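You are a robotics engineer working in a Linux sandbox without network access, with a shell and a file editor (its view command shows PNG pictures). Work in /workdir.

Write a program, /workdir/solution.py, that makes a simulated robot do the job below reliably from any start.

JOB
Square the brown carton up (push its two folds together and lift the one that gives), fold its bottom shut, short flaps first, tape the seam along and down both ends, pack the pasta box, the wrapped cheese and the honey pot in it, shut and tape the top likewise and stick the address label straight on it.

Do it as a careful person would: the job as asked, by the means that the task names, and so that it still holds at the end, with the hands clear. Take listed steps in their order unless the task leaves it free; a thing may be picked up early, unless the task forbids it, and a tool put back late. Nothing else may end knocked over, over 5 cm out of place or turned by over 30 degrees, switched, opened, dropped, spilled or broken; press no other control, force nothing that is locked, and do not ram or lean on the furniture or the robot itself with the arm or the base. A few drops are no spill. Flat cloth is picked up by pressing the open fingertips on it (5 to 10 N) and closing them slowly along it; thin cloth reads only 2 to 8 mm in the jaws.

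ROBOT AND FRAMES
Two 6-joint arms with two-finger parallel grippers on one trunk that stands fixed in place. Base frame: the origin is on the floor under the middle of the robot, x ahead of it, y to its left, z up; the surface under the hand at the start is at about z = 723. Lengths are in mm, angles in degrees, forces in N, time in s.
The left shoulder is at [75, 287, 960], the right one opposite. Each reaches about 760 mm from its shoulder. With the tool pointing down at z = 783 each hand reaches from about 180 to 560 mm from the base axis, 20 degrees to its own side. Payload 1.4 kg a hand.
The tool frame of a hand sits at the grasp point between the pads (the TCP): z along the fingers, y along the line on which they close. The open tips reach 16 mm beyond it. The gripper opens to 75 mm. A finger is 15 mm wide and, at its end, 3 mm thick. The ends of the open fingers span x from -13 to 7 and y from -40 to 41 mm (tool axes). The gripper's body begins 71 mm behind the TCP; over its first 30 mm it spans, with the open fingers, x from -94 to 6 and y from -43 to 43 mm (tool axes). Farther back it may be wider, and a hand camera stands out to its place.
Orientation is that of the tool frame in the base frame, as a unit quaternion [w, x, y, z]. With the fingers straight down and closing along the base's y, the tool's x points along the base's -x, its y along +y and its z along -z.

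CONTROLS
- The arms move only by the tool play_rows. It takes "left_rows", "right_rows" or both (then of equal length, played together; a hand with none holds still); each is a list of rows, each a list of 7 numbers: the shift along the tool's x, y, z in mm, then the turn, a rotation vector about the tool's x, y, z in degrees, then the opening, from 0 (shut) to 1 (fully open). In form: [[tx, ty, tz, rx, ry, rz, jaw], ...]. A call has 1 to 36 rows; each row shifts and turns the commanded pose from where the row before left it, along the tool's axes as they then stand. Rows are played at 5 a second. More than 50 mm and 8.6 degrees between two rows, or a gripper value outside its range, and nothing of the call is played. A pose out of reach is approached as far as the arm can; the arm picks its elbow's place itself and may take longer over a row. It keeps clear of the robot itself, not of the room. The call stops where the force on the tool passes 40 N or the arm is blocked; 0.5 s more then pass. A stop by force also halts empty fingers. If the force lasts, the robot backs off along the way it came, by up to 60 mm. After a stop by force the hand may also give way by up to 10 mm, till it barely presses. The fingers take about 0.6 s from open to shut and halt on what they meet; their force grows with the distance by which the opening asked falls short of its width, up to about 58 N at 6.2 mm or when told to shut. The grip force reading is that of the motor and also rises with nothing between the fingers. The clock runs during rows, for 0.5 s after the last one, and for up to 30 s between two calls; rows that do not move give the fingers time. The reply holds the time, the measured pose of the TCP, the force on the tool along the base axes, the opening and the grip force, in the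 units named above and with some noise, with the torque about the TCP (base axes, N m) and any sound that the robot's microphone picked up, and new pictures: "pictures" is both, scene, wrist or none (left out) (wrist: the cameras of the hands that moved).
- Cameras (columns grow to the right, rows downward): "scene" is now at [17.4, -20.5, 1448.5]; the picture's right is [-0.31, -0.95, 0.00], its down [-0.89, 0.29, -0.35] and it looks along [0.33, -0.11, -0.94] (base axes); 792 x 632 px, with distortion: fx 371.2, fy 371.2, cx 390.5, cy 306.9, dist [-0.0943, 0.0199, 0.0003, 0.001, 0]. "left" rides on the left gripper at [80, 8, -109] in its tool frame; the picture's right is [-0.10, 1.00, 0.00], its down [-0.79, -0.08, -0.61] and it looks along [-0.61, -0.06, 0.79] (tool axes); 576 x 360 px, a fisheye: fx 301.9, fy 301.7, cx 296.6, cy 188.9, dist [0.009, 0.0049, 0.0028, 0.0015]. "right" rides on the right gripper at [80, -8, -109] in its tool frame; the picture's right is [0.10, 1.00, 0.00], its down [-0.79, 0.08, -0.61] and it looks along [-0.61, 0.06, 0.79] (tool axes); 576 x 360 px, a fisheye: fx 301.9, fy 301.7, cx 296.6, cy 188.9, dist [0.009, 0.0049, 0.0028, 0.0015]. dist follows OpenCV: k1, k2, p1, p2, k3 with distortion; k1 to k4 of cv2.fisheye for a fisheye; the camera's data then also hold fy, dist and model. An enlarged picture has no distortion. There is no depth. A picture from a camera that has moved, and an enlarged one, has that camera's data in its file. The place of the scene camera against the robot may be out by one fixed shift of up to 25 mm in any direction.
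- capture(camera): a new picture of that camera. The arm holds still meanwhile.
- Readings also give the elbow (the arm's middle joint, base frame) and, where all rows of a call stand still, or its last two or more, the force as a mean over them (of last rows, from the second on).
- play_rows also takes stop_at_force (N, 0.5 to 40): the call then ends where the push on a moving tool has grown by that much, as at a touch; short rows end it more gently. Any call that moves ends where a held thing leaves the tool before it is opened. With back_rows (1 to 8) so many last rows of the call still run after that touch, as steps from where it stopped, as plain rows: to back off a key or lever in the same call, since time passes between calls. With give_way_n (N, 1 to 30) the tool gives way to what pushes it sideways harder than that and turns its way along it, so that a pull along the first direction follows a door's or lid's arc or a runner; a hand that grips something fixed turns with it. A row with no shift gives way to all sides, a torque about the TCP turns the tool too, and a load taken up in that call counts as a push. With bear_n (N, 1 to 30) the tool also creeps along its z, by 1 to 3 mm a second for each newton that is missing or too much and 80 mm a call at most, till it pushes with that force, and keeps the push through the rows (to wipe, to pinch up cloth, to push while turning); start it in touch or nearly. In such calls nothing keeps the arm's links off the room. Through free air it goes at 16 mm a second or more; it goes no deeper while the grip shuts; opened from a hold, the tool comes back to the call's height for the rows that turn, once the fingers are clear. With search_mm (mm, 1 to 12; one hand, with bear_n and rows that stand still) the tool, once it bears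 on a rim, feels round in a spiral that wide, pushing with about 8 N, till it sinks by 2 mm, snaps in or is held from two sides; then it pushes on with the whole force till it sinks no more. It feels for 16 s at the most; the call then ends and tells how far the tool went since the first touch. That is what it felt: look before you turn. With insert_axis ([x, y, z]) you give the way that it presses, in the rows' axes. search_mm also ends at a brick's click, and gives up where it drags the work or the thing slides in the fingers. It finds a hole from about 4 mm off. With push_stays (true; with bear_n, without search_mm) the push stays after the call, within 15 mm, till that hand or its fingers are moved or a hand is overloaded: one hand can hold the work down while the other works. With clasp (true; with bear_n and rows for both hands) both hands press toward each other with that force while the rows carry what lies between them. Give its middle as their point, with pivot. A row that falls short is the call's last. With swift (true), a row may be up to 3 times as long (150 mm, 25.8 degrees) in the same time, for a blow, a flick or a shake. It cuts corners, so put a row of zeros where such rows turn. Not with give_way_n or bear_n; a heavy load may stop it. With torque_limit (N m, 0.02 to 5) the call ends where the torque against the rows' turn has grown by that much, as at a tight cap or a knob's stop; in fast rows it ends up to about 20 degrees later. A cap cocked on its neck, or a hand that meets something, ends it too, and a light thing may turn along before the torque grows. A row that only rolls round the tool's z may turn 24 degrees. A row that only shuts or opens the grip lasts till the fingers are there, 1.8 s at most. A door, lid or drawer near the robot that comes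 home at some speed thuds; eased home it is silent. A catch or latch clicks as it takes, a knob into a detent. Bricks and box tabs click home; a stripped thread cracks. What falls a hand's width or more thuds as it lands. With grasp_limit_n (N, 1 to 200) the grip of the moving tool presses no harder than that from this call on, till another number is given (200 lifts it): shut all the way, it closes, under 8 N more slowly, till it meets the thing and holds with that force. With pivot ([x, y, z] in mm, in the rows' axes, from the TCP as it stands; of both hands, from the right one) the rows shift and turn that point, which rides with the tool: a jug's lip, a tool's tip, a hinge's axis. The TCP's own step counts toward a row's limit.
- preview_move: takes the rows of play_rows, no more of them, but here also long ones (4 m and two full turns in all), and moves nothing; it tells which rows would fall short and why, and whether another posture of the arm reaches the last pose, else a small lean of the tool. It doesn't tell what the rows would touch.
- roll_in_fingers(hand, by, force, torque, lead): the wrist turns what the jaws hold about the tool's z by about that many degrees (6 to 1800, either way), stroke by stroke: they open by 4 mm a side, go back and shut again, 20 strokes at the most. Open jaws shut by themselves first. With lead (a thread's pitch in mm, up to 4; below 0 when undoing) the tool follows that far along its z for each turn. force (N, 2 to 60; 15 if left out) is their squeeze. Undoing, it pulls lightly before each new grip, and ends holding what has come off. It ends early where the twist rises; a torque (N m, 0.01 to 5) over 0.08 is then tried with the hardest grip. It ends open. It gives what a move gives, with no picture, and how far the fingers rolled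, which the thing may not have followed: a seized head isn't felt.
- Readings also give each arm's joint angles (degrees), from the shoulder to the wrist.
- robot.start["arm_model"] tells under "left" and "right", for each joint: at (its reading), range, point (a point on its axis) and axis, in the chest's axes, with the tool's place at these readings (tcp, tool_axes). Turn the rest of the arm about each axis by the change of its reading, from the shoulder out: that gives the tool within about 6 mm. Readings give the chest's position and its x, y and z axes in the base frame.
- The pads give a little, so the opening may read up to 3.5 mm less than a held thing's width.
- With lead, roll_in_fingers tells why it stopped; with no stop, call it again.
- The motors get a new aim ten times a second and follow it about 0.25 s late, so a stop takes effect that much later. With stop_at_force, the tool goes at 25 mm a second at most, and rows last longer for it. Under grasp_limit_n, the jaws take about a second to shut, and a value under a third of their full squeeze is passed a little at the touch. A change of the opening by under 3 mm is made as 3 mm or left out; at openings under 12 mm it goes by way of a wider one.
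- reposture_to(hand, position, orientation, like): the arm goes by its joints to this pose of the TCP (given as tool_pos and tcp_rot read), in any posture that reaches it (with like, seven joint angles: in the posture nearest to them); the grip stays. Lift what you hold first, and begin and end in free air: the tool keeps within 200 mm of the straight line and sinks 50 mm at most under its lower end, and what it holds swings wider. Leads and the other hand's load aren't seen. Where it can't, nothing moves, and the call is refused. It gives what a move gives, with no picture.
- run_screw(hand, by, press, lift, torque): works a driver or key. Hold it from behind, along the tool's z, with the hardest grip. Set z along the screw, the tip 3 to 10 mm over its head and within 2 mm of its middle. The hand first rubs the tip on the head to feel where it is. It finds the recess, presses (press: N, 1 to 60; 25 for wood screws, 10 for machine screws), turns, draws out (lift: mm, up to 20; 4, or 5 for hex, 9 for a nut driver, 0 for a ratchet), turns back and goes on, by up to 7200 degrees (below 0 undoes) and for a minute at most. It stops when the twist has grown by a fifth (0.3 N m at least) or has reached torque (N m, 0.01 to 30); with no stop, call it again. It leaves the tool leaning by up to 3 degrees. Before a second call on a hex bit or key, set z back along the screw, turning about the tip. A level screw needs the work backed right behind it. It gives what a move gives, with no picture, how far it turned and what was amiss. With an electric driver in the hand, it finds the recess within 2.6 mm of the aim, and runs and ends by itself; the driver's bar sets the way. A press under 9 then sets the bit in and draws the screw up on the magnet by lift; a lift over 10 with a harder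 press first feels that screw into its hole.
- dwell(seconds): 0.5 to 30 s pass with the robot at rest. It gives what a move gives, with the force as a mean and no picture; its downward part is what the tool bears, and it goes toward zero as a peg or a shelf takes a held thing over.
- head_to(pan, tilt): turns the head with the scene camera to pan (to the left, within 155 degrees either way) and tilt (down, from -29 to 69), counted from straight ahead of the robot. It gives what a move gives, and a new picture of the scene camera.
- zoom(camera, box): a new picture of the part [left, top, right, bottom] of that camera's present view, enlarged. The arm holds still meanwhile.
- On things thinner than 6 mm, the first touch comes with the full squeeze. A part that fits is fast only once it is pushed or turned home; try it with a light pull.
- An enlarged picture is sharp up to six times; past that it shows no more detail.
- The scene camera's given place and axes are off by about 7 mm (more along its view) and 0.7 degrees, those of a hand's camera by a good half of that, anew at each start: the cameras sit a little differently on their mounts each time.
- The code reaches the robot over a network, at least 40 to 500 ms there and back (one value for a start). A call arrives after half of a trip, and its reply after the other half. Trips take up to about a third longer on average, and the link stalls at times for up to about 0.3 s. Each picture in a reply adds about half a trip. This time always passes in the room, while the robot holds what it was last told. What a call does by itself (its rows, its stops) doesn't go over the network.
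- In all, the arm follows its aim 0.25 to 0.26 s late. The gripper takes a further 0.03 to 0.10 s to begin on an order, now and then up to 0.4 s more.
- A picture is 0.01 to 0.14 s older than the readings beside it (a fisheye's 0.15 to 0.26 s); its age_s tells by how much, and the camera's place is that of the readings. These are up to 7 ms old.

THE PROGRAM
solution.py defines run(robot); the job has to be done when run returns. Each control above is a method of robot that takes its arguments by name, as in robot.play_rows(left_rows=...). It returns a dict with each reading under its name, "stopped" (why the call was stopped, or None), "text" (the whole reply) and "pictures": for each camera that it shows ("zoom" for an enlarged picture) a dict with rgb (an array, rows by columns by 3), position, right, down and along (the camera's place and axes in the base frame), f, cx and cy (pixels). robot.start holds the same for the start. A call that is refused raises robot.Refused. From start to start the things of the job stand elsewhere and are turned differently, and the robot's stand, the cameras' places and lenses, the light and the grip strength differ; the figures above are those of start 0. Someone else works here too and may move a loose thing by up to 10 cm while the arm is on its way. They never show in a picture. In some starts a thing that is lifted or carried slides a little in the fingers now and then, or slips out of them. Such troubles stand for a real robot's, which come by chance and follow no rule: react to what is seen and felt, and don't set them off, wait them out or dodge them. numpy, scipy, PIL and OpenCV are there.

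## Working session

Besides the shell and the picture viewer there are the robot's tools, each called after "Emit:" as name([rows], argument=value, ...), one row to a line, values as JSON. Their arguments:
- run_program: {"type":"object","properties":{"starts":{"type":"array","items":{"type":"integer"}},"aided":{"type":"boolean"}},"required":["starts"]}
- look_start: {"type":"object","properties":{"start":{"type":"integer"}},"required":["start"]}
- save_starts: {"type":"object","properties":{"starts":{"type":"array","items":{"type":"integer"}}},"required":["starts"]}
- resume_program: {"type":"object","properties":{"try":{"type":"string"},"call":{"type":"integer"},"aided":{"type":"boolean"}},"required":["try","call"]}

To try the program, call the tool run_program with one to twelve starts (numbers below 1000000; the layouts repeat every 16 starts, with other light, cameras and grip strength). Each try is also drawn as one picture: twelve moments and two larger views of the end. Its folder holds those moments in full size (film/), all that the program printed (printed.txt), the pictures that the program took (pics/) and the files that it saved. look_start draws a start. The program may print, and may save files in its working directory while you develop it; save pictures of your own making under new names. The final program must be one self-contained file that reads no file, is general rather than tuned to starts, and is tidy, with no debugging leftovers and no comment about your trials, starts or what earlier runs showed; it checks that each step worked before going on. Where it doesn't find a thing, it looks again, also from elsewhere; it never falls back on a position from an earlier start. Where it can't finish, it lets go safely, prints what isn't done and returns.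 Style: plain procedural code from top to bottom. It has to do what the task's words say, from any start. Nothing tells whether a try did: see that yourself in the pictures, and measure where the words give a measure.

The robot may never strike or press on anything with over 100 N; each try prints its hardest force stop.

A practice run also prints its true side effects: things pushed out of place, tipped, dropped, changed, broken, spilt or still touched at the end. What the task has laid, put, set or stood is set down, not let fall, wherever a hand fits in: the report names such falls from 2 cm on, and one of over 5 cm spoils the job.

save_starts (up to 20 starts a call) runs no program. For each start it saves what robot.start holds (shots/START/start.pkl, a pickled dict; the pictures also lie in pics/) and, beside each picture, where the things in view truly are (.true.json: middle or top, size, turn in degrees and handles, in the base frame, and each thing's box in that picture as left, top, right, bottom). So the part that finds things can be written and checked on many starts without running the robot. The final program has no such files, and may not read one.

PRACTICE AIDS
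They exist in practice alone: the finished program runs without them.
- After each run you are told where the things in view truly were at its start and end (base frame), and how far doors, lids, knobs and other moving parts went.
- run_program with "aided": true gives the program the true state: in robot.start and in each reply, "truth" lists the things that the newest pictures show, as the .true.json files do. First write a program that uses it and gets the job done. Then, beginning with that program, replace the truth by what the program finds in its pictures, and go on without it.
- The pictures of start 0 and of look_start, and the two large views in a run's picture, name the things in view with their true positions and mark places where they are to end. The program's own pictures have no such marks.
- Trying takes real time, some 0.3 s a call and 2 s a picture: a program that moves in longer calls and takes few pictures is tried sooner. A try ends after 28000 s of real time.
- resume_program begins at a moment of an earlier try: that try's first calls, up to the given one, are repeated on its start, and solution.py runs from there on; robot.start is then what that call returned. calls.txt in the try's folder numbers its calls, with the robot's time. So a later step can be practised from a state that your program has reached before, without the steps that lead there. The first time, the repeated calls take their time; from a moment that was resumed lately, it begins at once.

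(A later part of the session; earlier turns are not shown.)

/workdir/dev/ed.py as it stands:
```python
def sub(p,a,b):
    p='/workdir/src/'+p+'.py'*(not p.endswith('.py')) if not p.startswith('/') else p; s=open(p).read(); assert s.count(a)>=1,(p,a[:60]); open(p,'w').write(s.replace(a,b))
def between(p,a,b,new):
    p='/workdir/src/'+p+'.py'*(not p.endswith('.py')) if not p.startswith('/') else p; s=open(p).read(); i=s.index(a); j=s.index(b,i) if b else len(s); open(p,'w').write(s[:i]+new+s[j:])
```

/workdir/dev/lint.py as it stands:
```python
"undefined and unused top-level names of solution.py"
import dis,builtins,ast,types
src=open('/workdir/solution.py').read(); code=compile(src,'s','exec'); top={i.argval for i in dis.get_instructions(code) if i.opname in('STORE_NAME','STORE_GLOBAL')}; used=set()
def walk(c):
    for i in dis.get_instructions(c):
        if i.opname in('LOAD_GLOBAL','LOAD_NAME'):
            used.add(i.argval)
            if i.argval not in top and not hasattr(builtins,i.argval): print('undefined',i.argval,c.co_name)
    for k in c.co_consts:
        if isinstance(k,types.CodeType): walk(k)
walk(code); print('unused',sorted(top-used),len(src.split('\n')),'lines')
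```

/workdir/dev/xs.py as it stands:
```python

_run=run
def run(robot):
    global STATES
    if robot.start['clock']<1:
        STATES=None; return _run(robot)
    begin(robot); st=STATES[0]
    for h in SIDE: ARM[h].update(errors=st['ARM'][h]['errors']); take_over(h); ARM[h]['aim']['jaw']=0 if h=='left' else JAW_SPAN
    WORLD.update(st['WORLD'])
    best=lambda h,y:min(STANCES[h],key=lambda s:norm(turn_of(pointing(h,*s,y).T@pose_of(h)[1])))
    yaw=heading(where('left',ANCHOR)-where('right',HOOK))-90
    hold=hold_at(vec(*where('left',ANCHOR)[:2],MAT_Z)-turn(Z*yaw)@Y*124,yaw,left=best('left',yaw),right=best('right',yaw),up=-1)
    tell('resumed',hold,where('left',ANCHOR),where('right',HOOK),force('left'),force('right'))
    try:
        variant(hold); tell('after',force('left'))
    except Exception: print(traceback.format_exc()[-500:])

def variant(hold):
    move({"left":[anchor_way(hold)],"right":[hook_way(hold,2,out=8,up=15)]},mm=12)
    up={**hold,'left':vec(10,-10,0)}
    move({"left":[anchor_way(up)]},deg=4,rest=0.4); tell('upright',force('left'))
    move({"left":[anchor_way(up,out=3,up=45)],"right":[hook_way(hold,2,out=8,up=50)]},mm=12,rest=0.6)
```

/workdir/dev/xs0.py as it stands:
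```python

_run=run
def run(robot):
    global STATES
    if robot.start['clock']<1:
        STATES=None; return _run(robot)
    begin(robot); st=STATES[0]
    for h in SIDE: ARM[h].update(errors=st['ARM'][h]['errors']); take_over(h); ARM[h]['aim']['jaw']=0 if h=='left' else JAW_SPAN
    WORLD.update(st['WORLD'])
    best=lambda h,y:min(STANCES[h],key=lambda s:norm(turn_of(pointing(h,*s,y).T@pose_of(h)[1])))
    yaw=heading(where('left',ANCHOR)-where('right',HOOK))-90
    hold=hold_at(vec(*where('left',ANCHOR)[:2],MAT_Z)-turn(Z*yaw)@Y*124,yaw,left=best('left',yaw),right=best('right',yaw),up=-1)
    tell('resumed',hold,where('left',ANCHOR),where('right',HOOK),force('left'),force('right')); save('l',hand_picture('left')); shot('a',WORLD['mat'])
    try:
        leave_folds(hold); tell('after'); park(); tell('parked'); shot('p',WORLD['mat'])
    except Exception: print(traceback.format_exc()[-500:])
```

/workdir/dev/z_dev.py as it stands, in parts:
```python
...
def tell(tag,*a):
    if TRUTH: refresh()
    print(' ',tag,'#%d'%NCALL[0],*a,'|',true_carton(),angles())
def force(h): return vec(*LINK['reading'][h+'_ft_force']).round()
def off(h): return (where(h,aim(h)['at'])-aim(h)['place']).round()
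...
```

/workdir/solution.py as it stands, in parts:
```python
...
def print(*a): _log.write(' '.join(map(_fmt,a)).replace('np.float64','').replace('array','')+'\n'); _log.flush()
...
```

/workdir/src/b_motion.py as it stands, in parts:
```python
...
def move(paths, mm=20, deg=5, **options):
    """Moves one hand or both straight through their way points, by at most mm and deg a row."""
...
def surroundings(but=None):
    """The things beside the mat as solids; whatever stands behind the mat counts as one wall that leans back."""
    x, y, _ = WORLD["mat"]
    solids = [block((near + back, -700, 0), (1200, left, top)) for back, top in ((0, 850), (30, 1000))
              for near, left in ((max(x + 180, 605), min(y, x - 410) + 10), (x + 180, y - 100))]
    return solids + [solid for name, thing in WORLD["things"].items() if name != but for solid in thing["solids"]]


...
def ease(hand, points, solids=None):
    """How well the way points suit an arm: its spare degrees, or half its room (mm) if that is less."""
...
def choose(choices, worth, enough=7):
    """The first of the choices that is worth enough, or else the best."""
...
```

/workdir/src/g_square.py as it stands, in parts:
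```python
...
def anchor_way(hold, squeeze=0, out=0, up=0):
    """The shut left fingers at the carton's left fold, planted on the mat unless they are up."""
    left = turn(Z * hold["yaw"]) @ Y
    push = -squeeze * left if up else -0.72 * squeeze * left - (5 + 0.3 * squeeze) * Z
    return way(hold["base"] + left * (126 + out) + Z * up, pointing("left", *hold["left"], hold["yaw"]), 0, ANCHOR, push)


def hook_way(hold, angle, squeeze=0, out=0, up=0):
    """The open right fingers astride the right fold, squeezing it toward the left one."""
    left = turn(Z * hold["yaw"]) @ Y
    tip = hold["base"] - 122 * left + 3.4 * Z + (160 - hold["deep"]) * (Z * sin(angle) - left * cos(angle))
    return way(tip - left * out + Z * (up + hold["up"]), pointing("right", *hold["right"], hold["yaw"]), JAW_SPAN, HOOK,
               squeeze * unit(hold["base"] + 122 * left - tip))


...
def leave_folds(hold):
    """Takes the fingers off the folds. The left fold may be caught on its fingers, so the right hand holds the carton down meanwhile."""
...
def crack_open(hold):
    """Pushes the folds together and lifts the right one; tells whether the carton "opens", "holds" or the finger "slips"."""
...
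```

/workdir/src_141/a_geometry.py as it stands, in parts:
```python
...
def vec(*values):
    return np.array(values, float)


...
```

Emit:
resume_program(try="142_start500013", call=117, aided=true)

```text
start 500013: the program ran to its end; ended at 239 s after 5 calls; force stops 0; side effects: none; picture: runs/146_start500013/film.png
truly, at the start (base frame, mm): brown carton middle [455.0, 65.0, 725.0], turned -90.0 degrees; pasta box middle [471.0, 286.0, 750.0], turned 88.0 degrees; brown carton inside top [410.0, 65.0, 806.0], turned -90.0 degrees; wrapped cheese middle [341.0, 289.0, 740.0], turned 23.0 degrees; honey pot middle [375.0, -431.0, 751.0], turned 39.0 degrees; address label middle [580.0, 300.0, 795.0], turned -90.0 degrees; brown carton back bottom flap middle [364.0, -95.0, 734.0], turned to 0.0 degrees (shut 90.0, open 0.0); brown carton front bottom flap middle [364.0, 65.0, 725.0], turned to 0.0 degrees (shut 90.0, open 0.0); brown carton left bottom flap middle [368.0, 105.0, 731.0], turned to 0.0 degrees (shut 90.0, open 0.0); brown carton back wall middle [455.0, -95.0, 734.0], turned to 178.0 degrees (shut 90.0, open 0.0); brown carton left wall middle [455.0, 105.0, 731.0], turned to 2.0 degrees (shut 90.0, open 0.0); brown carton back top flap middle [546.0, -95.0, 734.0], turned to 0.0 degrees (shut 90.0, open 0.0); brown carton front top flap middle [546.0, 65.0, 725.0], turned to 0.0 degrees (shut 90.0, open 0.0); brown carton left top flap middle [542.0, 105.0, 731.0], turned to 0.0 degrees (shut 90.0, open 0.0); red tape gun middle [458.0, -320.0, 749.0], turned 0.0 degrees
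truly, at the end (base frame, mm): brown carton middle [466.0, 77.0, 725.0], turned -78.0 degrees; pasta box middle [471.0, 286.0, 750.0], turned 88.0 degrees; brown carton inside top [422.0, 68.0, 806.0], turned -78.0 degrees; wrapped cheese middle [341.0, 289.0, 740.0], turned 23.0 degrees; honey pot middle [375.0, -431.0, 751.0], turned 39.0 degrees; address label middle [580.0, 300.0, 795.0], turned -90.0 degrees; brown carton left wall middle [458.0, 116.0, 731.0], turned to 2.0 degrees (shut 90.0, open 0.0); brown carton back wall middle [498.0, -80.0, 734.0], turned to 178.0 degrees (shut 90.0, open 0.0); brown carton right bottom flap middle [420.0, -137.0, 727.0], turned to -0.1 degrees (shut 90.0, open 0.0); brown carton left bottom flap middle [372.0, 98.0, 731.0], turned to 0.2 degrees (shut 90.0, open 0.0); brown carton left top flap middle [544.0, 133.0, 731.0], turned to 0.2 degrees (shut 90.0, open 0.0); brown carton back bottom flap middle [409.0, -98.0, 734.0], turned to 0.5 degrees (shut 90.0, open 0.0); brown carton back top flap middle [588.0, -62.0, 734.0], turned to 0.3 degrees (shut 90.0, open 0.0); brown carton front bottom flap middle [377.0, 58.0, 725.0], turned to 0.1 degrees (shut 90.0, open 0.0); red tape gun middle [458.0, -320.0, 749.0], turned 0.0 degrees; brown carton front top flap middle [556.0, 95.0, 725.0], turned to 0.0 degrees (shut 90.0, open 0.0)
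truly, parts that move: brown carton back bottom flap turns from 90 (shut) to 0 (open) degrees: 0 at the start, 0 to 0.5 on the way, 0.5 at the end; brown carton front bottom flap turns from 90 (shut) to 0 (open) degrees: 0 at the start, 0 to 0.1 on the way, 0.1 at the end; brown carton left bottom flap turns from 90 (shut) to 0 (open) degrees: 0 at the start, 0 to 0.2 on the way, 0.2 at the end; brown carton back wall turns from 90 (shut) to 0 (open) degrees: 178 at the start, 177.9 to 178 on the way, 178 at the end; brown carton left wall turns from 90 (shut) to 0 (open) degrees: 2 at the start, 2 to 2.1 on the way, 2 at the end; brown carton back top flap turns from 90 (shut) to 0 (open) degrees: 0 at the start, 0 to 0.3 on the way, 0.3 at the end; brown carton front top flap turns from 90 (shut) to 0 (open) degrees: 0 at the start, 0 to 0 on the way, 0 at the end; brown carton left top flap turns from 90 (shut) to 0 (open) degrees: 0 at the start, 0 to 0.2 on the way, 0.2 at the end
```

```bash
cd /workdir; d=$(ls -dt runs/* | head -1); tail -n +2 $d/log.txt | cut -c1-200; bash /tmp/var.sh 3
```

```text
  upright #3 [-4.  4.  9.] | ? wall 2 B 0 -0 0 0 T 0 -0 ? 0
  after #5 [-0.  0. -4.] | ? wall 2 B 0 -0 0 0 T 0 -0 ? 0
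```

Emit:
resume_program(try="142_start500013", call=117, aided=true)

```text
start 500013: the program ran to its end; ended at 236 s after 1 calls; force stops 1, the hardest at 40 N; side effects: parcel left is still touched; picture: runs/147_start500013/film.png
truly, at the start (base frame, mm): brown carton middle [455.0, 65.0, 725.0], turned -90.0 degrees; pasta box middle [471.0, 286.0, 750.0], turned 88.0 degrees; brown carton inside top [410.0, 65.0, 806.0], turned -90.0 degrees; wrapped cheese middle [341.0, 289.0, 740.0], turned 23.0 degrees; honey pot middle [375.0, -431.0, 751.0], turned 39.0 degrees; address label middle [580.0, 300.0, 795.0], turned -90.0 degrees; brown carton back bottom flap middle [364.0, -95.0, 734.0], turned to 0.0 degrees (shut 90.0, open 0.0); brown carton front bottom flap middle [364.0, 65.0, 725.0], turned to 0.0 degrees (shut 90.0, open 0.0); brown carton left bottom flap middle [368.0, 105.0, 731.0], turned to 0.0 degrees (shut 90.0, open 0.0); brown carton back wall middle [455.0, -95.0, 734.0], turned to 178.0 degrees (shut 90.0, open 0.0); brown carton left wall middle [455.0, 105.0, 731.0], turned to 2.0 degrees (shut 90.0, open 0.0); brown carton back top flap middle [546.0, -95.0, 734.0], turned to 0.0 degrees (shut 90.0, open 0.0); brown carton front top flap middle [546.0, 65.0, 725.0], turned to 0.0 degrees (shut 90.0, open 0.0); brown carton left top flap middle [542.0, 105.0, 731.0], turned to 0.0 degrees (shut 90.0, open 0.0); red tape gun middle [458.0, -320.0, 749.0], turned 0.0 degrees
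truly, at the end (base frame, mm): brown carton middle [452.0, 114.0, 732.0], turned -86.0 degrees; pasta box middle [474.0, 294.0, 750.0], turned 86.0 degrees; brown carton inside top [407.0, 117.0, 814.0], turned -86.0 degrees; wrapped cheese middle [341.0, 289.0, 740.0], turned 23.0 degrees; address label middle [580.0, 300.0, 795.0], turned -90.0 degrees; brown carton back wall middle [463.0, -44.0, 754.0], turned to 178.0 degrees (shut 90.0, open 0.0); brown carton left wall middle [449.0, 154.0, 736.0], turned to 2.0 degrees (shut 90.0, open 0.0); brown carton left bottom flap middle [361.0, 148.0, 736.0], turned to 0.1 degrees (shut 90.0, open 0.0); brown carton back bottom flap middle [372.0, -51.0, 754.0], turned to 0.4 degrees (shut 90.0, open 0.0); brown carton back top flap middle [554.0, -38.0, 753.0], turned to 0.3 degrees (shut 90.0, open 0.0); brown carton left top flap middle [536.0, 161.0, 736.0], turned to -1.3 degrees (shut 90.0, open 0.0); brown carton front bottom flap middle [360.0, 107.0, 733.0], turned to 0.1 degrees (shut 90.0, open 0.0); brown carton front top flap middle [543.0, 120.0, 732.0], turned to 0.1 degrees (shut 90.0, open 0.0); label feeder middle [606.0, 300.0, 757.0], turned -90.0 degrees; red tape gun middle [458.0, -320.0, 749.0], turned 0.0 degrees; carton leaflet middle [749.0, -325.0, 853.0], turned -90.0 degrees
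truly, parts that move: brown carton back bottom flap turns from 90 (shut) to 0 (open) degrees: 0 at the start, 0 to 0.4 on the way, 0.4 at the end; brown carton front bottom flap turns from 90 (shut) to 0 (open) degrees: 0 at the start, 0 to 0.1 on the way, 0.1 at the end; brown carton left bottom flap turns from 90 (shut) to 0 (open) degrees: 0 at the start, 0 to 0.1 on the way, 0.1 at the end; brown carton back wall turns from 90 (shut) to 0 (open) degrees: 178 at the start, 178 to 178 on the way, 178 at the end; brown carton left wall turns from 90 (shut) to 0 (open) degrees: 2 at the start, 2 to 2.1 on the way, 2 at the end; brown carton back top flap turns from 90 (shut) to 0 (open) degrees: 0 at the start, 0 to 0.3 on the way, 0.3 at the end; brown carton front top flap turns from 90 (shut) to 0 (open) degrees: 0 at the start, 0 to 0.1 on the way, 0.1 at the end; brown carton left top flap turns from 90 (shut) to 0 (open) degrees: 0 at the start, -1.3 to 0.2 on the way, -1.3 at the end
```

```bash
cd /workdir; d=$(ls -dt runs/* | head -1); tail -n +2 $d/log.txt | cut -c1-200
```

```text
  TEXT 1 stopped in row 16 (right hand): the force on the tool passed its limit at 40 N (the readings are from after the stop); the commanded pose is now the measured on

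    ~~~~^^^^^^^^^^^^^^^^^^^^^^^^^^^^^^^^^^^^^^^^^^^^^^^^^^^^^^^^^^^^^^^^^^^^^^^^^^^^^^^^^^^^^^^^^^^^^^^^^^^^^^^^^^^^^^^
  File "solution.py", line 378, in move
    play(fine, **options)
    ~~~~^^^^^^^^^^^^^^^^^
  File "solution.py", line 354, in play
    raise Trouble(reply["stopped"] or "a pose was out of reach")
<run_path>.Trouble: stopped in row 16 (right hand): the force on the tool passed its limit at 40 N (the readings are from after the stop); the commanded pose is now the measured one
```

```bash
cd /workdir; python3 - <<'E'
exec(open('dev/ed.py').read())
between('g_square','def leave_folds(hold):','def crack_open(hold):','''def leave_folds(hold):
    """Takes the fingers off the folds. The left ones are stood upright first, or their tips may stay wedged between the layers."""
    holds = [{**hold, "left": vec(pitch, -10, spin)} for spin in (0, 25) for pitch in (10, 0)] + [hold]
    upright = choose(holds, lambda one: ease("left", [anchor_way(one, up=up) for up in (0, 30)], surroundings()), 3)[0]
    move({"left": [anchor_way(hold)], "right": [hook_way(hold, 2, out=8, up=15)]}, mm=12)
    move({"left": [anchor_way(upright)]}, deg=4, rest=0.4)
    #D tell('upright', upright['left'], off('left'), force('left'))
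    move({"left": [anchor_way(upright, out=3, up=30), anchor_way(hold, out=3, up=45)],
          "right": [hook_way(hold, 2, out=8, up=up) for up in (40, 50)]}, mm=12)


''')
E
python3 dev/mk.py last=square_up
```

```text
(no output)
```

Emit:
run_program(starts=[225,500014,5], aided=true)

```text
start 225: the program ran to its end; ended at 241 s after 108 calls; force stops 0; side effects: none; picture: runs/148_start225/film.png
truly, at the start (base frame, mm): brown carton middle [347.0, -33.0, 725.0], turned -71.0 degrees; pasta box middle [466.0, 378.0, 750.0], turned -25.0 degrees; brown carton inside top [305.0, -48.0, 806.0], turned -71.0 degrees; wrapped cheese middle [313.0, 285.0, 740.0], turned -74.0 degrees; honey pot middle [277.0, -519.0, 751.0], turned 102.0 degrees; address label middle [634.0, 184.0, 795.0], turned -87.0 degrees; brown carton back bottom flap middle [314.0, -214.0, 734.0], turned to 0.0 degrees (shut 90.0, open 0.0); brown carton back wall middle [400.0, -184.0, 734.0], turned to 178.0 degrees (shut 90.0, open 0.0); brown carton front bottom flap middle [261.0, -63.0, 725.0], turned to 0.0 degrees (shut 90.0, open 0.0); brown carton left bottom flap middle [251.0, -24.0, 731.0], turned to 0.0 degrees (shut 90.0, open 0.0); brown carton left wall middle [334.0, 5.0, 731.0], turned to 2.0 degrees (shut 90.0, open 0.0); brown carton back top flap middle [486.0, -154.0, 734.0], turned to 0.0 degrees (shut 90.0, open 0.0); brown carton front top flap middle [433.0, -3.0, 725.0], turned to 0.0 degrees (shut 90.0, open 0.0); brown carton left top flap middle [416.0, 34.0, 731.0], turned to 0.0 degrees (shut 90.0, open 0.0); red tape gun middle [406.0, -376.0, 749.0], turned 0.0 degrees
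truly, at the end (base frame, mm): brown carton middle [422.0, -82.0, 725.0], turned -99.0 degrees; pasta box middle [466.0, 378.0, 750.0], turned -25.0 degrees; brown carton inside top [378.0, -75.0, 806.0], turned -99.0 degrees; wrapped cheese middle [313.0, 285.0, 740.0], turned -74.0 degrees; honey pot middle [277.0, -519.0, 751.0], turned 102.0 degrees; address label middle [634.0, 184.0, 795.0], turned -87.0 degrees; red tape gun middle [406.0, -376.0, 749.0], turned 0.0 degrees; brown carton right wall middle [404.0, -198.0, 807.0], turned to 93.4 degrees (shut 90.0, open 0.0); brown carton right bottom flap middle [318.0, -184.0, 806.0], turned to -0.0 degrees (shut 90.0, open 0.0); brown carton right top flap middle [491.0, -211.0, 806.0], turned to -0.0 degrees (shut 90.0, open 0.0)
truly, parts that move: brown carton back bottom flap turns from 90 (shut) to 0 (open) degrees: 0 at the start, 0 to 0 on the way, 0 at the end; brown carton back wall turns from 90 (shut) to 0 (open) degrees: 178 at the start, 45 to 178 on the way, 86.6 at the end; brown carton front bottom flap turns from 90 (shut) to 0 (open) degrees: 0 at the start, 0 to 0 on the way, 0 at the end; brown carton left bottom flap turns from 90 (shut) to 0 (open) degrees: 0 at the start, 0 to 0 on the way, 0 at the end; brown carton left wall turns from 90 (shut) to 0 (open) degrees: 2 at the start, 2 to 135 on the way, 93.4 at the end; brown carton back top flap turns from 90 (shut) to 0 (open) degrees: 0 at the start, 0 to 0 on the way, 0 at the end; brown carton front top flap turns from 90 (shut) to 0 (open) degrees: 0 at the start, 0 to 0 on the way, 0 at the end; brown carton left top flap turns from 90 (shut) to 0 (open) degrees: 0 at the start, 0 to 0.1 on the way, 0.1 at the end

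start 500014: the program ran to its end; ended at 329 s after 136 calls; force stops 0; side effects: none; picture: runs/148_start500014/film.png
truly, at the start (base frame, mm): brown carton middle [405.0, 65.0, 725.0], turned -90.0 degrees; pasta box middle [424.0, 338.0, 750.0], turned 160.0 degrees; brown carton inside top [360.0, 65.0, 806.0], turned -90.0 degrees; wrapped cheese middle [283.0, 407.0, 740.0], turned 38.0 degrees; honey pot middle [325.0, -448.0, 751.0], turned -25.0 degrees; address label middle [530.0, 300.0, 795.0], turned -90.0 degrees; brown carton back bottom flap middle [314.0, -95.0, 734.0], turned to 0.0 degrees (shut 90.0, open 0.0); brown carton back wall middle [405.0, -95.0, 734.0], turned to 178.0 degrees (shut 90.0, open 0.0); brown carton front bottom flap middle [314.0, 65.0, 725.0], turned to 0.0 degrees (shut 90.0, open 0.0); brown carton left bottom flap middle [318.0, 105.0, 731.0], turned to 0.0 degrees (shut 90.0, open 0.0); brown carton left wall middle [405.0, 105.0, 731.0], turned to 2.0 degrees (shut 90.0, open 0.0); brown carton back top flap middle [496.0, -95.0, 734.0], turned to 0.0 degrees (shut 90.0, open 0.0); brown carton left top flap middle [492.0, 105.0, 731.0], turned to 0.0 degrees (shut 90.0, open 0.0); brown carton front top flap middle [496.0, 65.0, 725.0], turned to 0.0 degrees (shut 90.0, open 0.0); label feeder middle [556.0, 300.0, 757.0], turned -90.0 degrees; red tape gun middle [408.0, -320.0, 749.0], turned 0.0 degrees
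truly, at the end (base frame, mm): brown carton middle [486.0, -19.0, 725.0], turned -100.0 degrees; pasta box middle [424.0, 338.0, 750.0], turned 160.0 degrees; brown carton inside top [442.0, -11.0, 806.0], turned -100.0 degrees; honey pot middle [325.0, -448.0, 751.0], turned -25.0 degrees; address label middle [530.0, 300.0, 795.0], turned -90.0 degrees; red tape gun middle [408.0, -320.0, 749.0], turned 0.0 degrees; label feeder middle [556.0, 300.0, 757.0], turned -90.0 degrees; brown carton right bottom flap middle [378.0, -126.0, 806.0], turned to 0.1 degrees (shut 90.0, open 0.0); brown carton right wall middle [464.0, -141.0, 807.0], turned to 88.4 degrees (shut 90.0, open 0.0)
truly, parts that move: brown carton back bottom flap turns from 90 (shut) to 0 (open) degrees: 0 at the start, 0 to 0.8 on the way, 0.8 at the end; brown carton back wall turns from 90 (shut) to 0 (open) degrees: 178 at the start, 45 to 178 on the way, 91.6 at the end; brown carton front bottom flap turns from 90 (shut) to 0 (open) degrees: 0 at the start, 0 to 0.2 on the way, 0.2 at the end; brown carton left bottom flap turns from 90 (shut) to 0 (open) degrees: 0 at the start, 0 to 1.4 on the way, 1.1 at the end; brown carton left wall turns from 90 (shut) to 0 (open) degrees: 2 at the start, 2 to 135 on the way, 88.4 at the end; brown carton back top flap turns from 90 (shut) to 0 (open) degrees: 0 at the start, 0 to 0 on the way, 0 at the end; brown carton left top flap turns from 90 (shut) to 0 (open) degrees: 0 at the start, 0 to 0 on the way, 0 at the end; brown carton front top flap turns from 90 (shut) to 0 (open) degrees: 0 at the start, 0 to 0 on the way, 0 at the end

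start 5: the program ran to its end; ended at 220 s after 104 calls; force stops 0; side effects: none; picture: runs/148_start5/film.png
truly, at the start (base frame, mm): brown carton middle [347.0, 25.0, 725.0], turned -69.0 degrees; pasta box middle [386.0, 386.0, 750.0], turned -60.0 degrees; brown carton inside top [306.0, 9.0, 806.0], turned -69.0 degrees; wrapped cheese middle [281.0, 316.0, 740.0], turned -72.0 degrees; honey pot middle [280.0, -481.0, 751.0], turned 53.0 degrees; address label middle [569.0, 312.0, 795.0], turned -81.0 degrees; brown carton front bottom flap middle [262.0, -8.0, 725.0], turned to 0.0 degrees (shut 90.0, open 0.0); brown carton left bottom flap middle [251.0, 30.0, 731.0], turned to 0.0 degrees (shut 90.0, open 0.0); brown carton back bottom flap middle [321.0, -157.0, 734.0], turned to 0.0 degrees (shut 90.0, open 0.0); brown carton left top flap middle [414.0, 94.0, 731.0], turned to 0.0 degrees (shut 90.0, open 0.0); brown carton left wall middle [333.0, 62.0, 731.0], turned to 2.0 degrees (shut 90.0, open 0.0); brown carton back wall middle [406.0, -124.0, 734.0], turned to 178.0 degrees (shut 90.0, open 0.0); brown carton front top flap middle [432.0, 58.0, 725.0], turned to 0.0 degrees (shut 90.0, open 0.0); brown carton back top flap middle [491.0, -90.0, 734.0], turned to 0.0 degrees (shut 90.0, open 0.0); label feeder middle [595.0, 316.0, 757.0], turned -81.0 degrees; red tape gun middle [411.0, -343.0, 749.0], turned -4.0 degrees
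truly, at the end (base frame, mm): brown carton middle [426.0, -8.0, 725.0], turned -101.0 degrees; pasta box middle [386.0, 386.0, 750.0], turned -60.0 degrees; brown carton inside top [383.0, 1.0, 806.0], turned -101.0 degrees; wrapped cheese middle [281.0, 316.0, 740.0], turned -72.0 degrees; honey pot middle [280.0, -481.0, 751.0], turned 53.0 degrees; address label middle [569.0, 312.0, 795.0], turned -81.0 degrees; red tape gun middle [411.0, -343.0, 749.0], turned -4.0 degrees; label feeder middle [595.0, 316.0, 757.0], turned -81.0 degrees; brown carton left bottom flap middle [365.0, 133.0, 806.0], turned to -0.0 degrees (shut 90.0, open 0.0); brown carton right wall middle [404.0, -123.0, 807.0], turned to 93.1 degrees (shut 90.0, open 0.0)
truly, parts that move: brown carton front bottom flap turns from 90 (shut) to 0 (open) degrees: 0 at the start, 0 to 0 on the way, 0 at the end; brown carton left bottom flap turns from 90 (shut) to 0 (open) degrees: 0 at the start, 0 to 0 on the way, -0 at the end; brown carton back bottom flap turns from 90 (shut) to 0 (open) degrees: 0 at the start, 0 to 0 on the way, 0 at the end; brown carton left top flap turns from 90 (shut) to 0 (open) degrees: 0 at the start, 0 to 0 on the way, -0 at the end; brown carton left wall turns from 90 (shut) to 0 (open) degrees: 2 at the start, 2 to 135 on the way, 93.1 at the end; brown carton back wall turns from 90 (shut) to 0 (open) degrees: 178 at the start, 45 to 178 on the way, 86.9 at the end; brown carton front top flap turns from 90 (shut) to 0 (open) degrees: 0 at the start, 0 to 0 on the way, 0 at the end; brown carton back top flap turns from 90 (shut) to 0 (open) degrees: 0 at the start, 0 to 0 on the way, 0 at the end
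```

```bash
cd /workdir; for d in $(ls -dt runs/* | head -3); do echo == $d; sed -n '/MARK survey/,$p' $d/log.txt | grep -v "^  flat\|  sq #.* 2 7 \|  sq #.* 10 29" | cut -c1-150 | head -32; done
```

```text
== runs/148_start500014
MARK survey 67 t 162 16:47
  folds -10 {'left': (([20., 25.,  0.]), 10), 'right': (([30., 15.,  0.]), 8)}
  upright #83 [ 10. -10.   0.] [-1. -1. -3.] [-4.  4.  5.] | [406. -16. 730.] yaw 89 wall 2 B 0 -0 0 0 T 0 -0 0 0
  folds -10 {'left': (([20., 25.,  0.]), 9), 'right': (([30., 15.,  0.]), 8)}
  sq #96 -2.5 2 29 [-25. -34.   7.] [ 7. 92. 32.] 284.4 [-1. -2. -0.] | [405. -45. 730.] yaw -86 wall 2 B 0 -0 0 0 T 0 -0 0 0
  upright #99 [ 10. -10.   0.] [ 4. -7. -3.] [-5.  2.  7.] | [405. -45. 730.] yaw -86 wall 2 B 0 -0 0 0 T 0 -0 0 0
  folds -40 {'left': (([10., 25.,  0.]), 23), 'right': (([30., 15.,  0.]), 3)}
  sq #115 -4.0 2 29 [-3.  1. -4.] [-1. 20.  3.] 389.2 [  1. -18.  -4.] | [406. -36. 730.] yaw -86 wall 2 B 0 -0 0 0 T 0 -0 0 0
  sq #119 -4.0 27 12 [-2.  4. -4.] [ 4. 16.  2.] 386.5 [ 3. -9. -2.] | [408. -26. 764.] yaw -85 wall 27 B 0 -0 0 0 T 0 -0 0 0
  open #121 [-2.  4. -5.] [ 0. 24.  3.] [-2. -7.  1.] | [402.  34. 808.] yaw -85 wall 85 B 0 -0 0 0 T 0 0 0 0
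  carried #123 [450.   0. 723.] [ -6. -16.   4.] [-3. 21.  3.] [-6. -4. 11.] -10.9 238.7 | [485. -14. 816.] yaw 80 wall 96 B 1 -0 0 0 T 0 0 0 0
  alone #127 [ 5. 25.  1.] [ 0.  0. 16.] | [485. -14. 806.] yaw 80 wall 90 B 1 -0 0 0 T 0 0 -0 0
  leant #130 132 [-21. -15. -17.] [-2.  0.  6.] | [494.  34. 783.] yaw 80 wall 135 B 1 0 0 1 T 0 0 0 0
  carton #134 [482. -28. 807.] yaw -11 sh -2 [-1. -1. -1.  0.] 0.91 0.91 c1.00 | [486. -22. 806.] yaw 80 wall 88 B 1 0 0 1 T 0 0 0 0
MARK square_up 135 t 325 16:49
== runs/148_start225
MARK survey 67 t 134 16:46
  folds 40 {'left': (([10., 25.,  0.]), 24), 'right': (([10., 15.,  0.]), 3)}
  folds 10 {'left': (([ 0., 15.,  0.]), 8), 'right': (([10., 15.,  0.]), 7)}
  sq #87 -1.0 2 29 [10. -1. -1.] [-15.  12.  -4.] 386.1 [ 14. -22.   3.] | [361. -84. 730.] yaw -66 wall 2 B 0 -0 0 0 T 0 -0 0 0
  sq #91 -1.0 27 12 [ 7.  3. -2.] [-11.   5.  -5.] 388.0 [  3. -11.  -1.] | [357. -78. 762.] yaw -67 wall 26 B 0 -0 0 0 T 0 -0 0 0
  open #93 [ 7.  3. -2.] [-6.  2. -2.] [ 8. -7.  9.] | [335. -27. 806.] yaw -67 wall 80 B 0 -0 0 0 T 0 -0 0 0
  carried #95 [450. -70. 723.] [ -4. -17.   8.] [-3. 21.  1.] [-3. -4.  5.] -11.3 237.8 | [422. -79. 817.] yaw 81 wall 96 B 0 -0 0 0 T 0 -0 0 0
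  alone #99 [ 5. 24. -1.] [ 1.  0. 13.] | [423. -80. 806.] yaw 81 wall 90 B 0 -0 -0 0 T 0 -0 0 0
  leant #102 132 [-2.  4. -7.] [-1.  3. 15.] | [431. -26. 783.] yaw 81 wall 135 B 0 -0 0 0 T 0 -0 0 0
  carton #106 [430. -78. 807.] yaw -9 sh 3 [-0. -2. -1.  0.] 0.85 0.85 c1.00 | [423. -77. 806.] yaw 81 wall 93 B 0 -0 0 0 T 0 -0 0 0
MARK square_up 107 t 238 16:48
== runs/148_start5
MARK survey 67 t 130 16:46
  folds 10 {'left': (([ 0., 25.,  0.]), 15), 'right': (([ 0., 15.,  0.]), 8)}
  sq #83 -1.0 2 29 [ 1.  1. -2.] [-12.  16.  -1.] 389.2 [ 16. -21.  -0.] | [374. -44. 730.] yaw -69 wall 2 B 0 -0 0 0 T 0 -0 0 0
  sq #87 -1.0 27 12 [-1.  2. -3.] [-10.   9.  -4.] 388.4 [  0. -10.   1.] | [370. -36. 762.] yaw -70 wall 26 B 0 -0 -0 0 T 0 -0 0 0
  open #89 [-2.  2. -3.] [-10.  15.   0.] [ 4. -2.  8.] | [348.  21. 808.] yaw -70 wall 84 B 0 -0 0 0 T 0 -0 0 0
  carried #91 [450.   0. 723.] [ -5. -18.   5.] [-10.  22.   2.] [ 1. -2. 10.] -12.9 237.7 | [407.  -2. 814.] yaw -70 wall 96 B 0 -0 0 0 T 0 -0 0 0
  alone #95 [ 6. 25. -0.] [-2. -0. 11.] | [427.  -4. 806.] yaw 79 wall 90 B 0 -0 -0 0 T 0 -0 0 0
  leant #98 132 [-4.  3. -7.] [-2.  2. 15.] | [437.  48. 783.] yaw 79 wall 135 B -0 -0 0 0 T -0 -0 0 0
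  carton #102 [425.  -9. 807.] yaw -11 sh 3 [-1.  1. -1.  0.] 0.90 0.90 c1.00 | [427.  -3. 806.] yaw 79 wall 93 B -0 0 0 0 T -0 0 0 0
MARK square_up 103 t 217 16:48
```

```bash
cd /workdir; python3 dev/mk.py final; python3 dev/lint.py; grep -n "#D" solution.py | head; wc -l solution.py; python3 -c "import ast;ast.parse(open('solution.py').read());print('ok')"; grep -n "truth\|open(\|imwrite\|pickle" solution.py | head; diff solution.py solution_141.py | wc -l
```

```text
unused ['__doc__', 'run'] 2747 lines
2746 solution.py
ok
1444:def crack_open(hold):
1481:        outcome = crack_open(hold)
1538:def reopen(angle):
1550:def take_and_open():
1558:    return reopen(90 + tube["shear"]) if tube and tube["shear"] > -83 else open_flat()
1564:        shear = lean_tube(carry_tube(take_and_open()), angle)["shear"]
86
```

```bash
cd /workdir; cp solution.py solution_149.py; cp -r src src_149; diff solution_141.py solution.py
```

```text
192c192
<          "placed": [], "fallen": set(), "pan": None, "laid": np.inf, "undone": []}
---
>          "openings": 0, "placed": [], "fallen": set(), "pan": None, "laid": np.inf, "undone": []}
344a345
>                 ARM[OTHER[hand]]["adrift"] = True
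423c424
<     return [table, HEAD] + surroundings() + carton_solids()
---
>     return [table] + surroundings() + carton_solids()
449c450
<     """A function that tells how much room (mm) the arm has at given joint angles."""
---
>     """A function that tells how much room (mm) the arm has at given joint angles: from the things, and from the robot too."""
455c456,457
<         return min(gap_to_solids(balls, solids), gap_to_balls(balls, other_arm) - 15, 20 + 4 * spare(hand, q))
---
>         own = min(gap_to_solids(balls, [HEAD]), gap_to_balls(balls, other_arm) - 15, 20 + 4 * spare(hand, q))
>         return np.minimum(gap_to_solids(balls, solids), (np.inf, own))
480c482
<         wanted = min(22, *(there - 3 + 0.15 * norm(place - end_place) for end_place, there in ends))
---
>         wanted = np.min([there - 3 + 0.15 * norm(place - end_place) for end_place, there in ends], 0).clip(max=22)
482c484
<         return max(wanted - room(q), lean)
---
>         return max(*(wanted - room(q)), lean)
499c501
<     if least > 15:
---
>     if least > 15 - min(0, *(there[1] for _, there in ends)) / 2:
927c929
<             if room(q) > 30:
---
>             if room(q).min() > 30:
1384c1386
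<             return [anchor_way(hold, 20, out=4), anchor_way(hold, up=45)]
---
>             return [anchor_way(hold, 20, out=4), anchor_way(hold, up=7), anchor_way(hold, up=45)]
1431a1434,1443
> def leave_folds(hold):
>     """Takes the fingers off the folds. The left ones are stood upright first, or their tips may stay wedged between the layers."""
>     holds = [{**hold, "left": vec(pitch, -10, spin)} for spin in (0, 25) for pitch in (10, 0)] + [hold]
>     upright = choose(holds, lambda one: ease("left", [anchor_way(one, up=up) for up in (0, 30)], surroundings()), 3)[0]
>     move({"left": [anchor_way(hold)], "right": [hook_way(hold, 2, out=8, up=15)]}, mm=12)
>     move({"left": [anchor_way(upright)]}, deg=4, rest=0.4)
>     move({"left": [anchor_way(upright, out=3, up=30), anchor_way(hold, out=3, up=45)],
>           "right": [hook_way(hold, 2, out=8, up=up) for up in (40, 50)]}, mm=12)
> 
> 
1446c1458
<     move({"left": [anchor_way(hold, out=3, up=up) for up in (3, 45)], "right": [hook_way(hold, 2, out=8, up=up) for up in (15, 50)]}, mm=12)
---
>     leave_folds(hold)
1462a1475
>     Each new go takes the folds at another place.
1464c1477,1478
<     WORLD["carton"], up = None, -1.0
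---
>     first, up = 2 * WORLD["openings"], -1.0
>     WORLD.update(carton=None, openings=WORLD["openings"] + 1)
1466c1480
<         hold = {**reach_folds(attempt // 3), "up": up}
---
>         hold = {**reach_folds(first + attempt // 3), "up": up}
1985c1999
<     """The left fingertips push the carton ahead under the roller, to where the gun can get down its near end.
---
>     """The left fingertips leave the flaps and push the carton ahead under the roller, to where the gun can get down its near end.
1991a2006
>     move({"left": [aim("left", 16 * Z, push=0 * Z), aim("left", 22 * Z - 45 * seam, push=0 * Z)]}, mm=12)
2015c2030
<                     lambda c: room(joints_at("left", shifted(pressing(*c), 35 * Z))), 25)[0]
---
>                     lambda c: room(joints_at("left", shifted(pressing(*c), 35 * Z))).min(), 25)[0]
2068d2082
<     move({"left": [aim("left", 16 * Z, push=0 * Z), aim("left", 22 * Z - 45 * carton["axes"][:, 0], push=0 * Z)]}, mm=12)
2076c2090
<     start = max(start, 70) if too_near else start
---
>     start = max(start, 85) if too_near else start
2083c2097,2098
<         roll_to(carton, 45, 36)
---
>         roll_to(carton, 55, least_lean(carton, 55, ROLLER_RADIUS, 0, 8))
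>         hold_flaps(carton)
```

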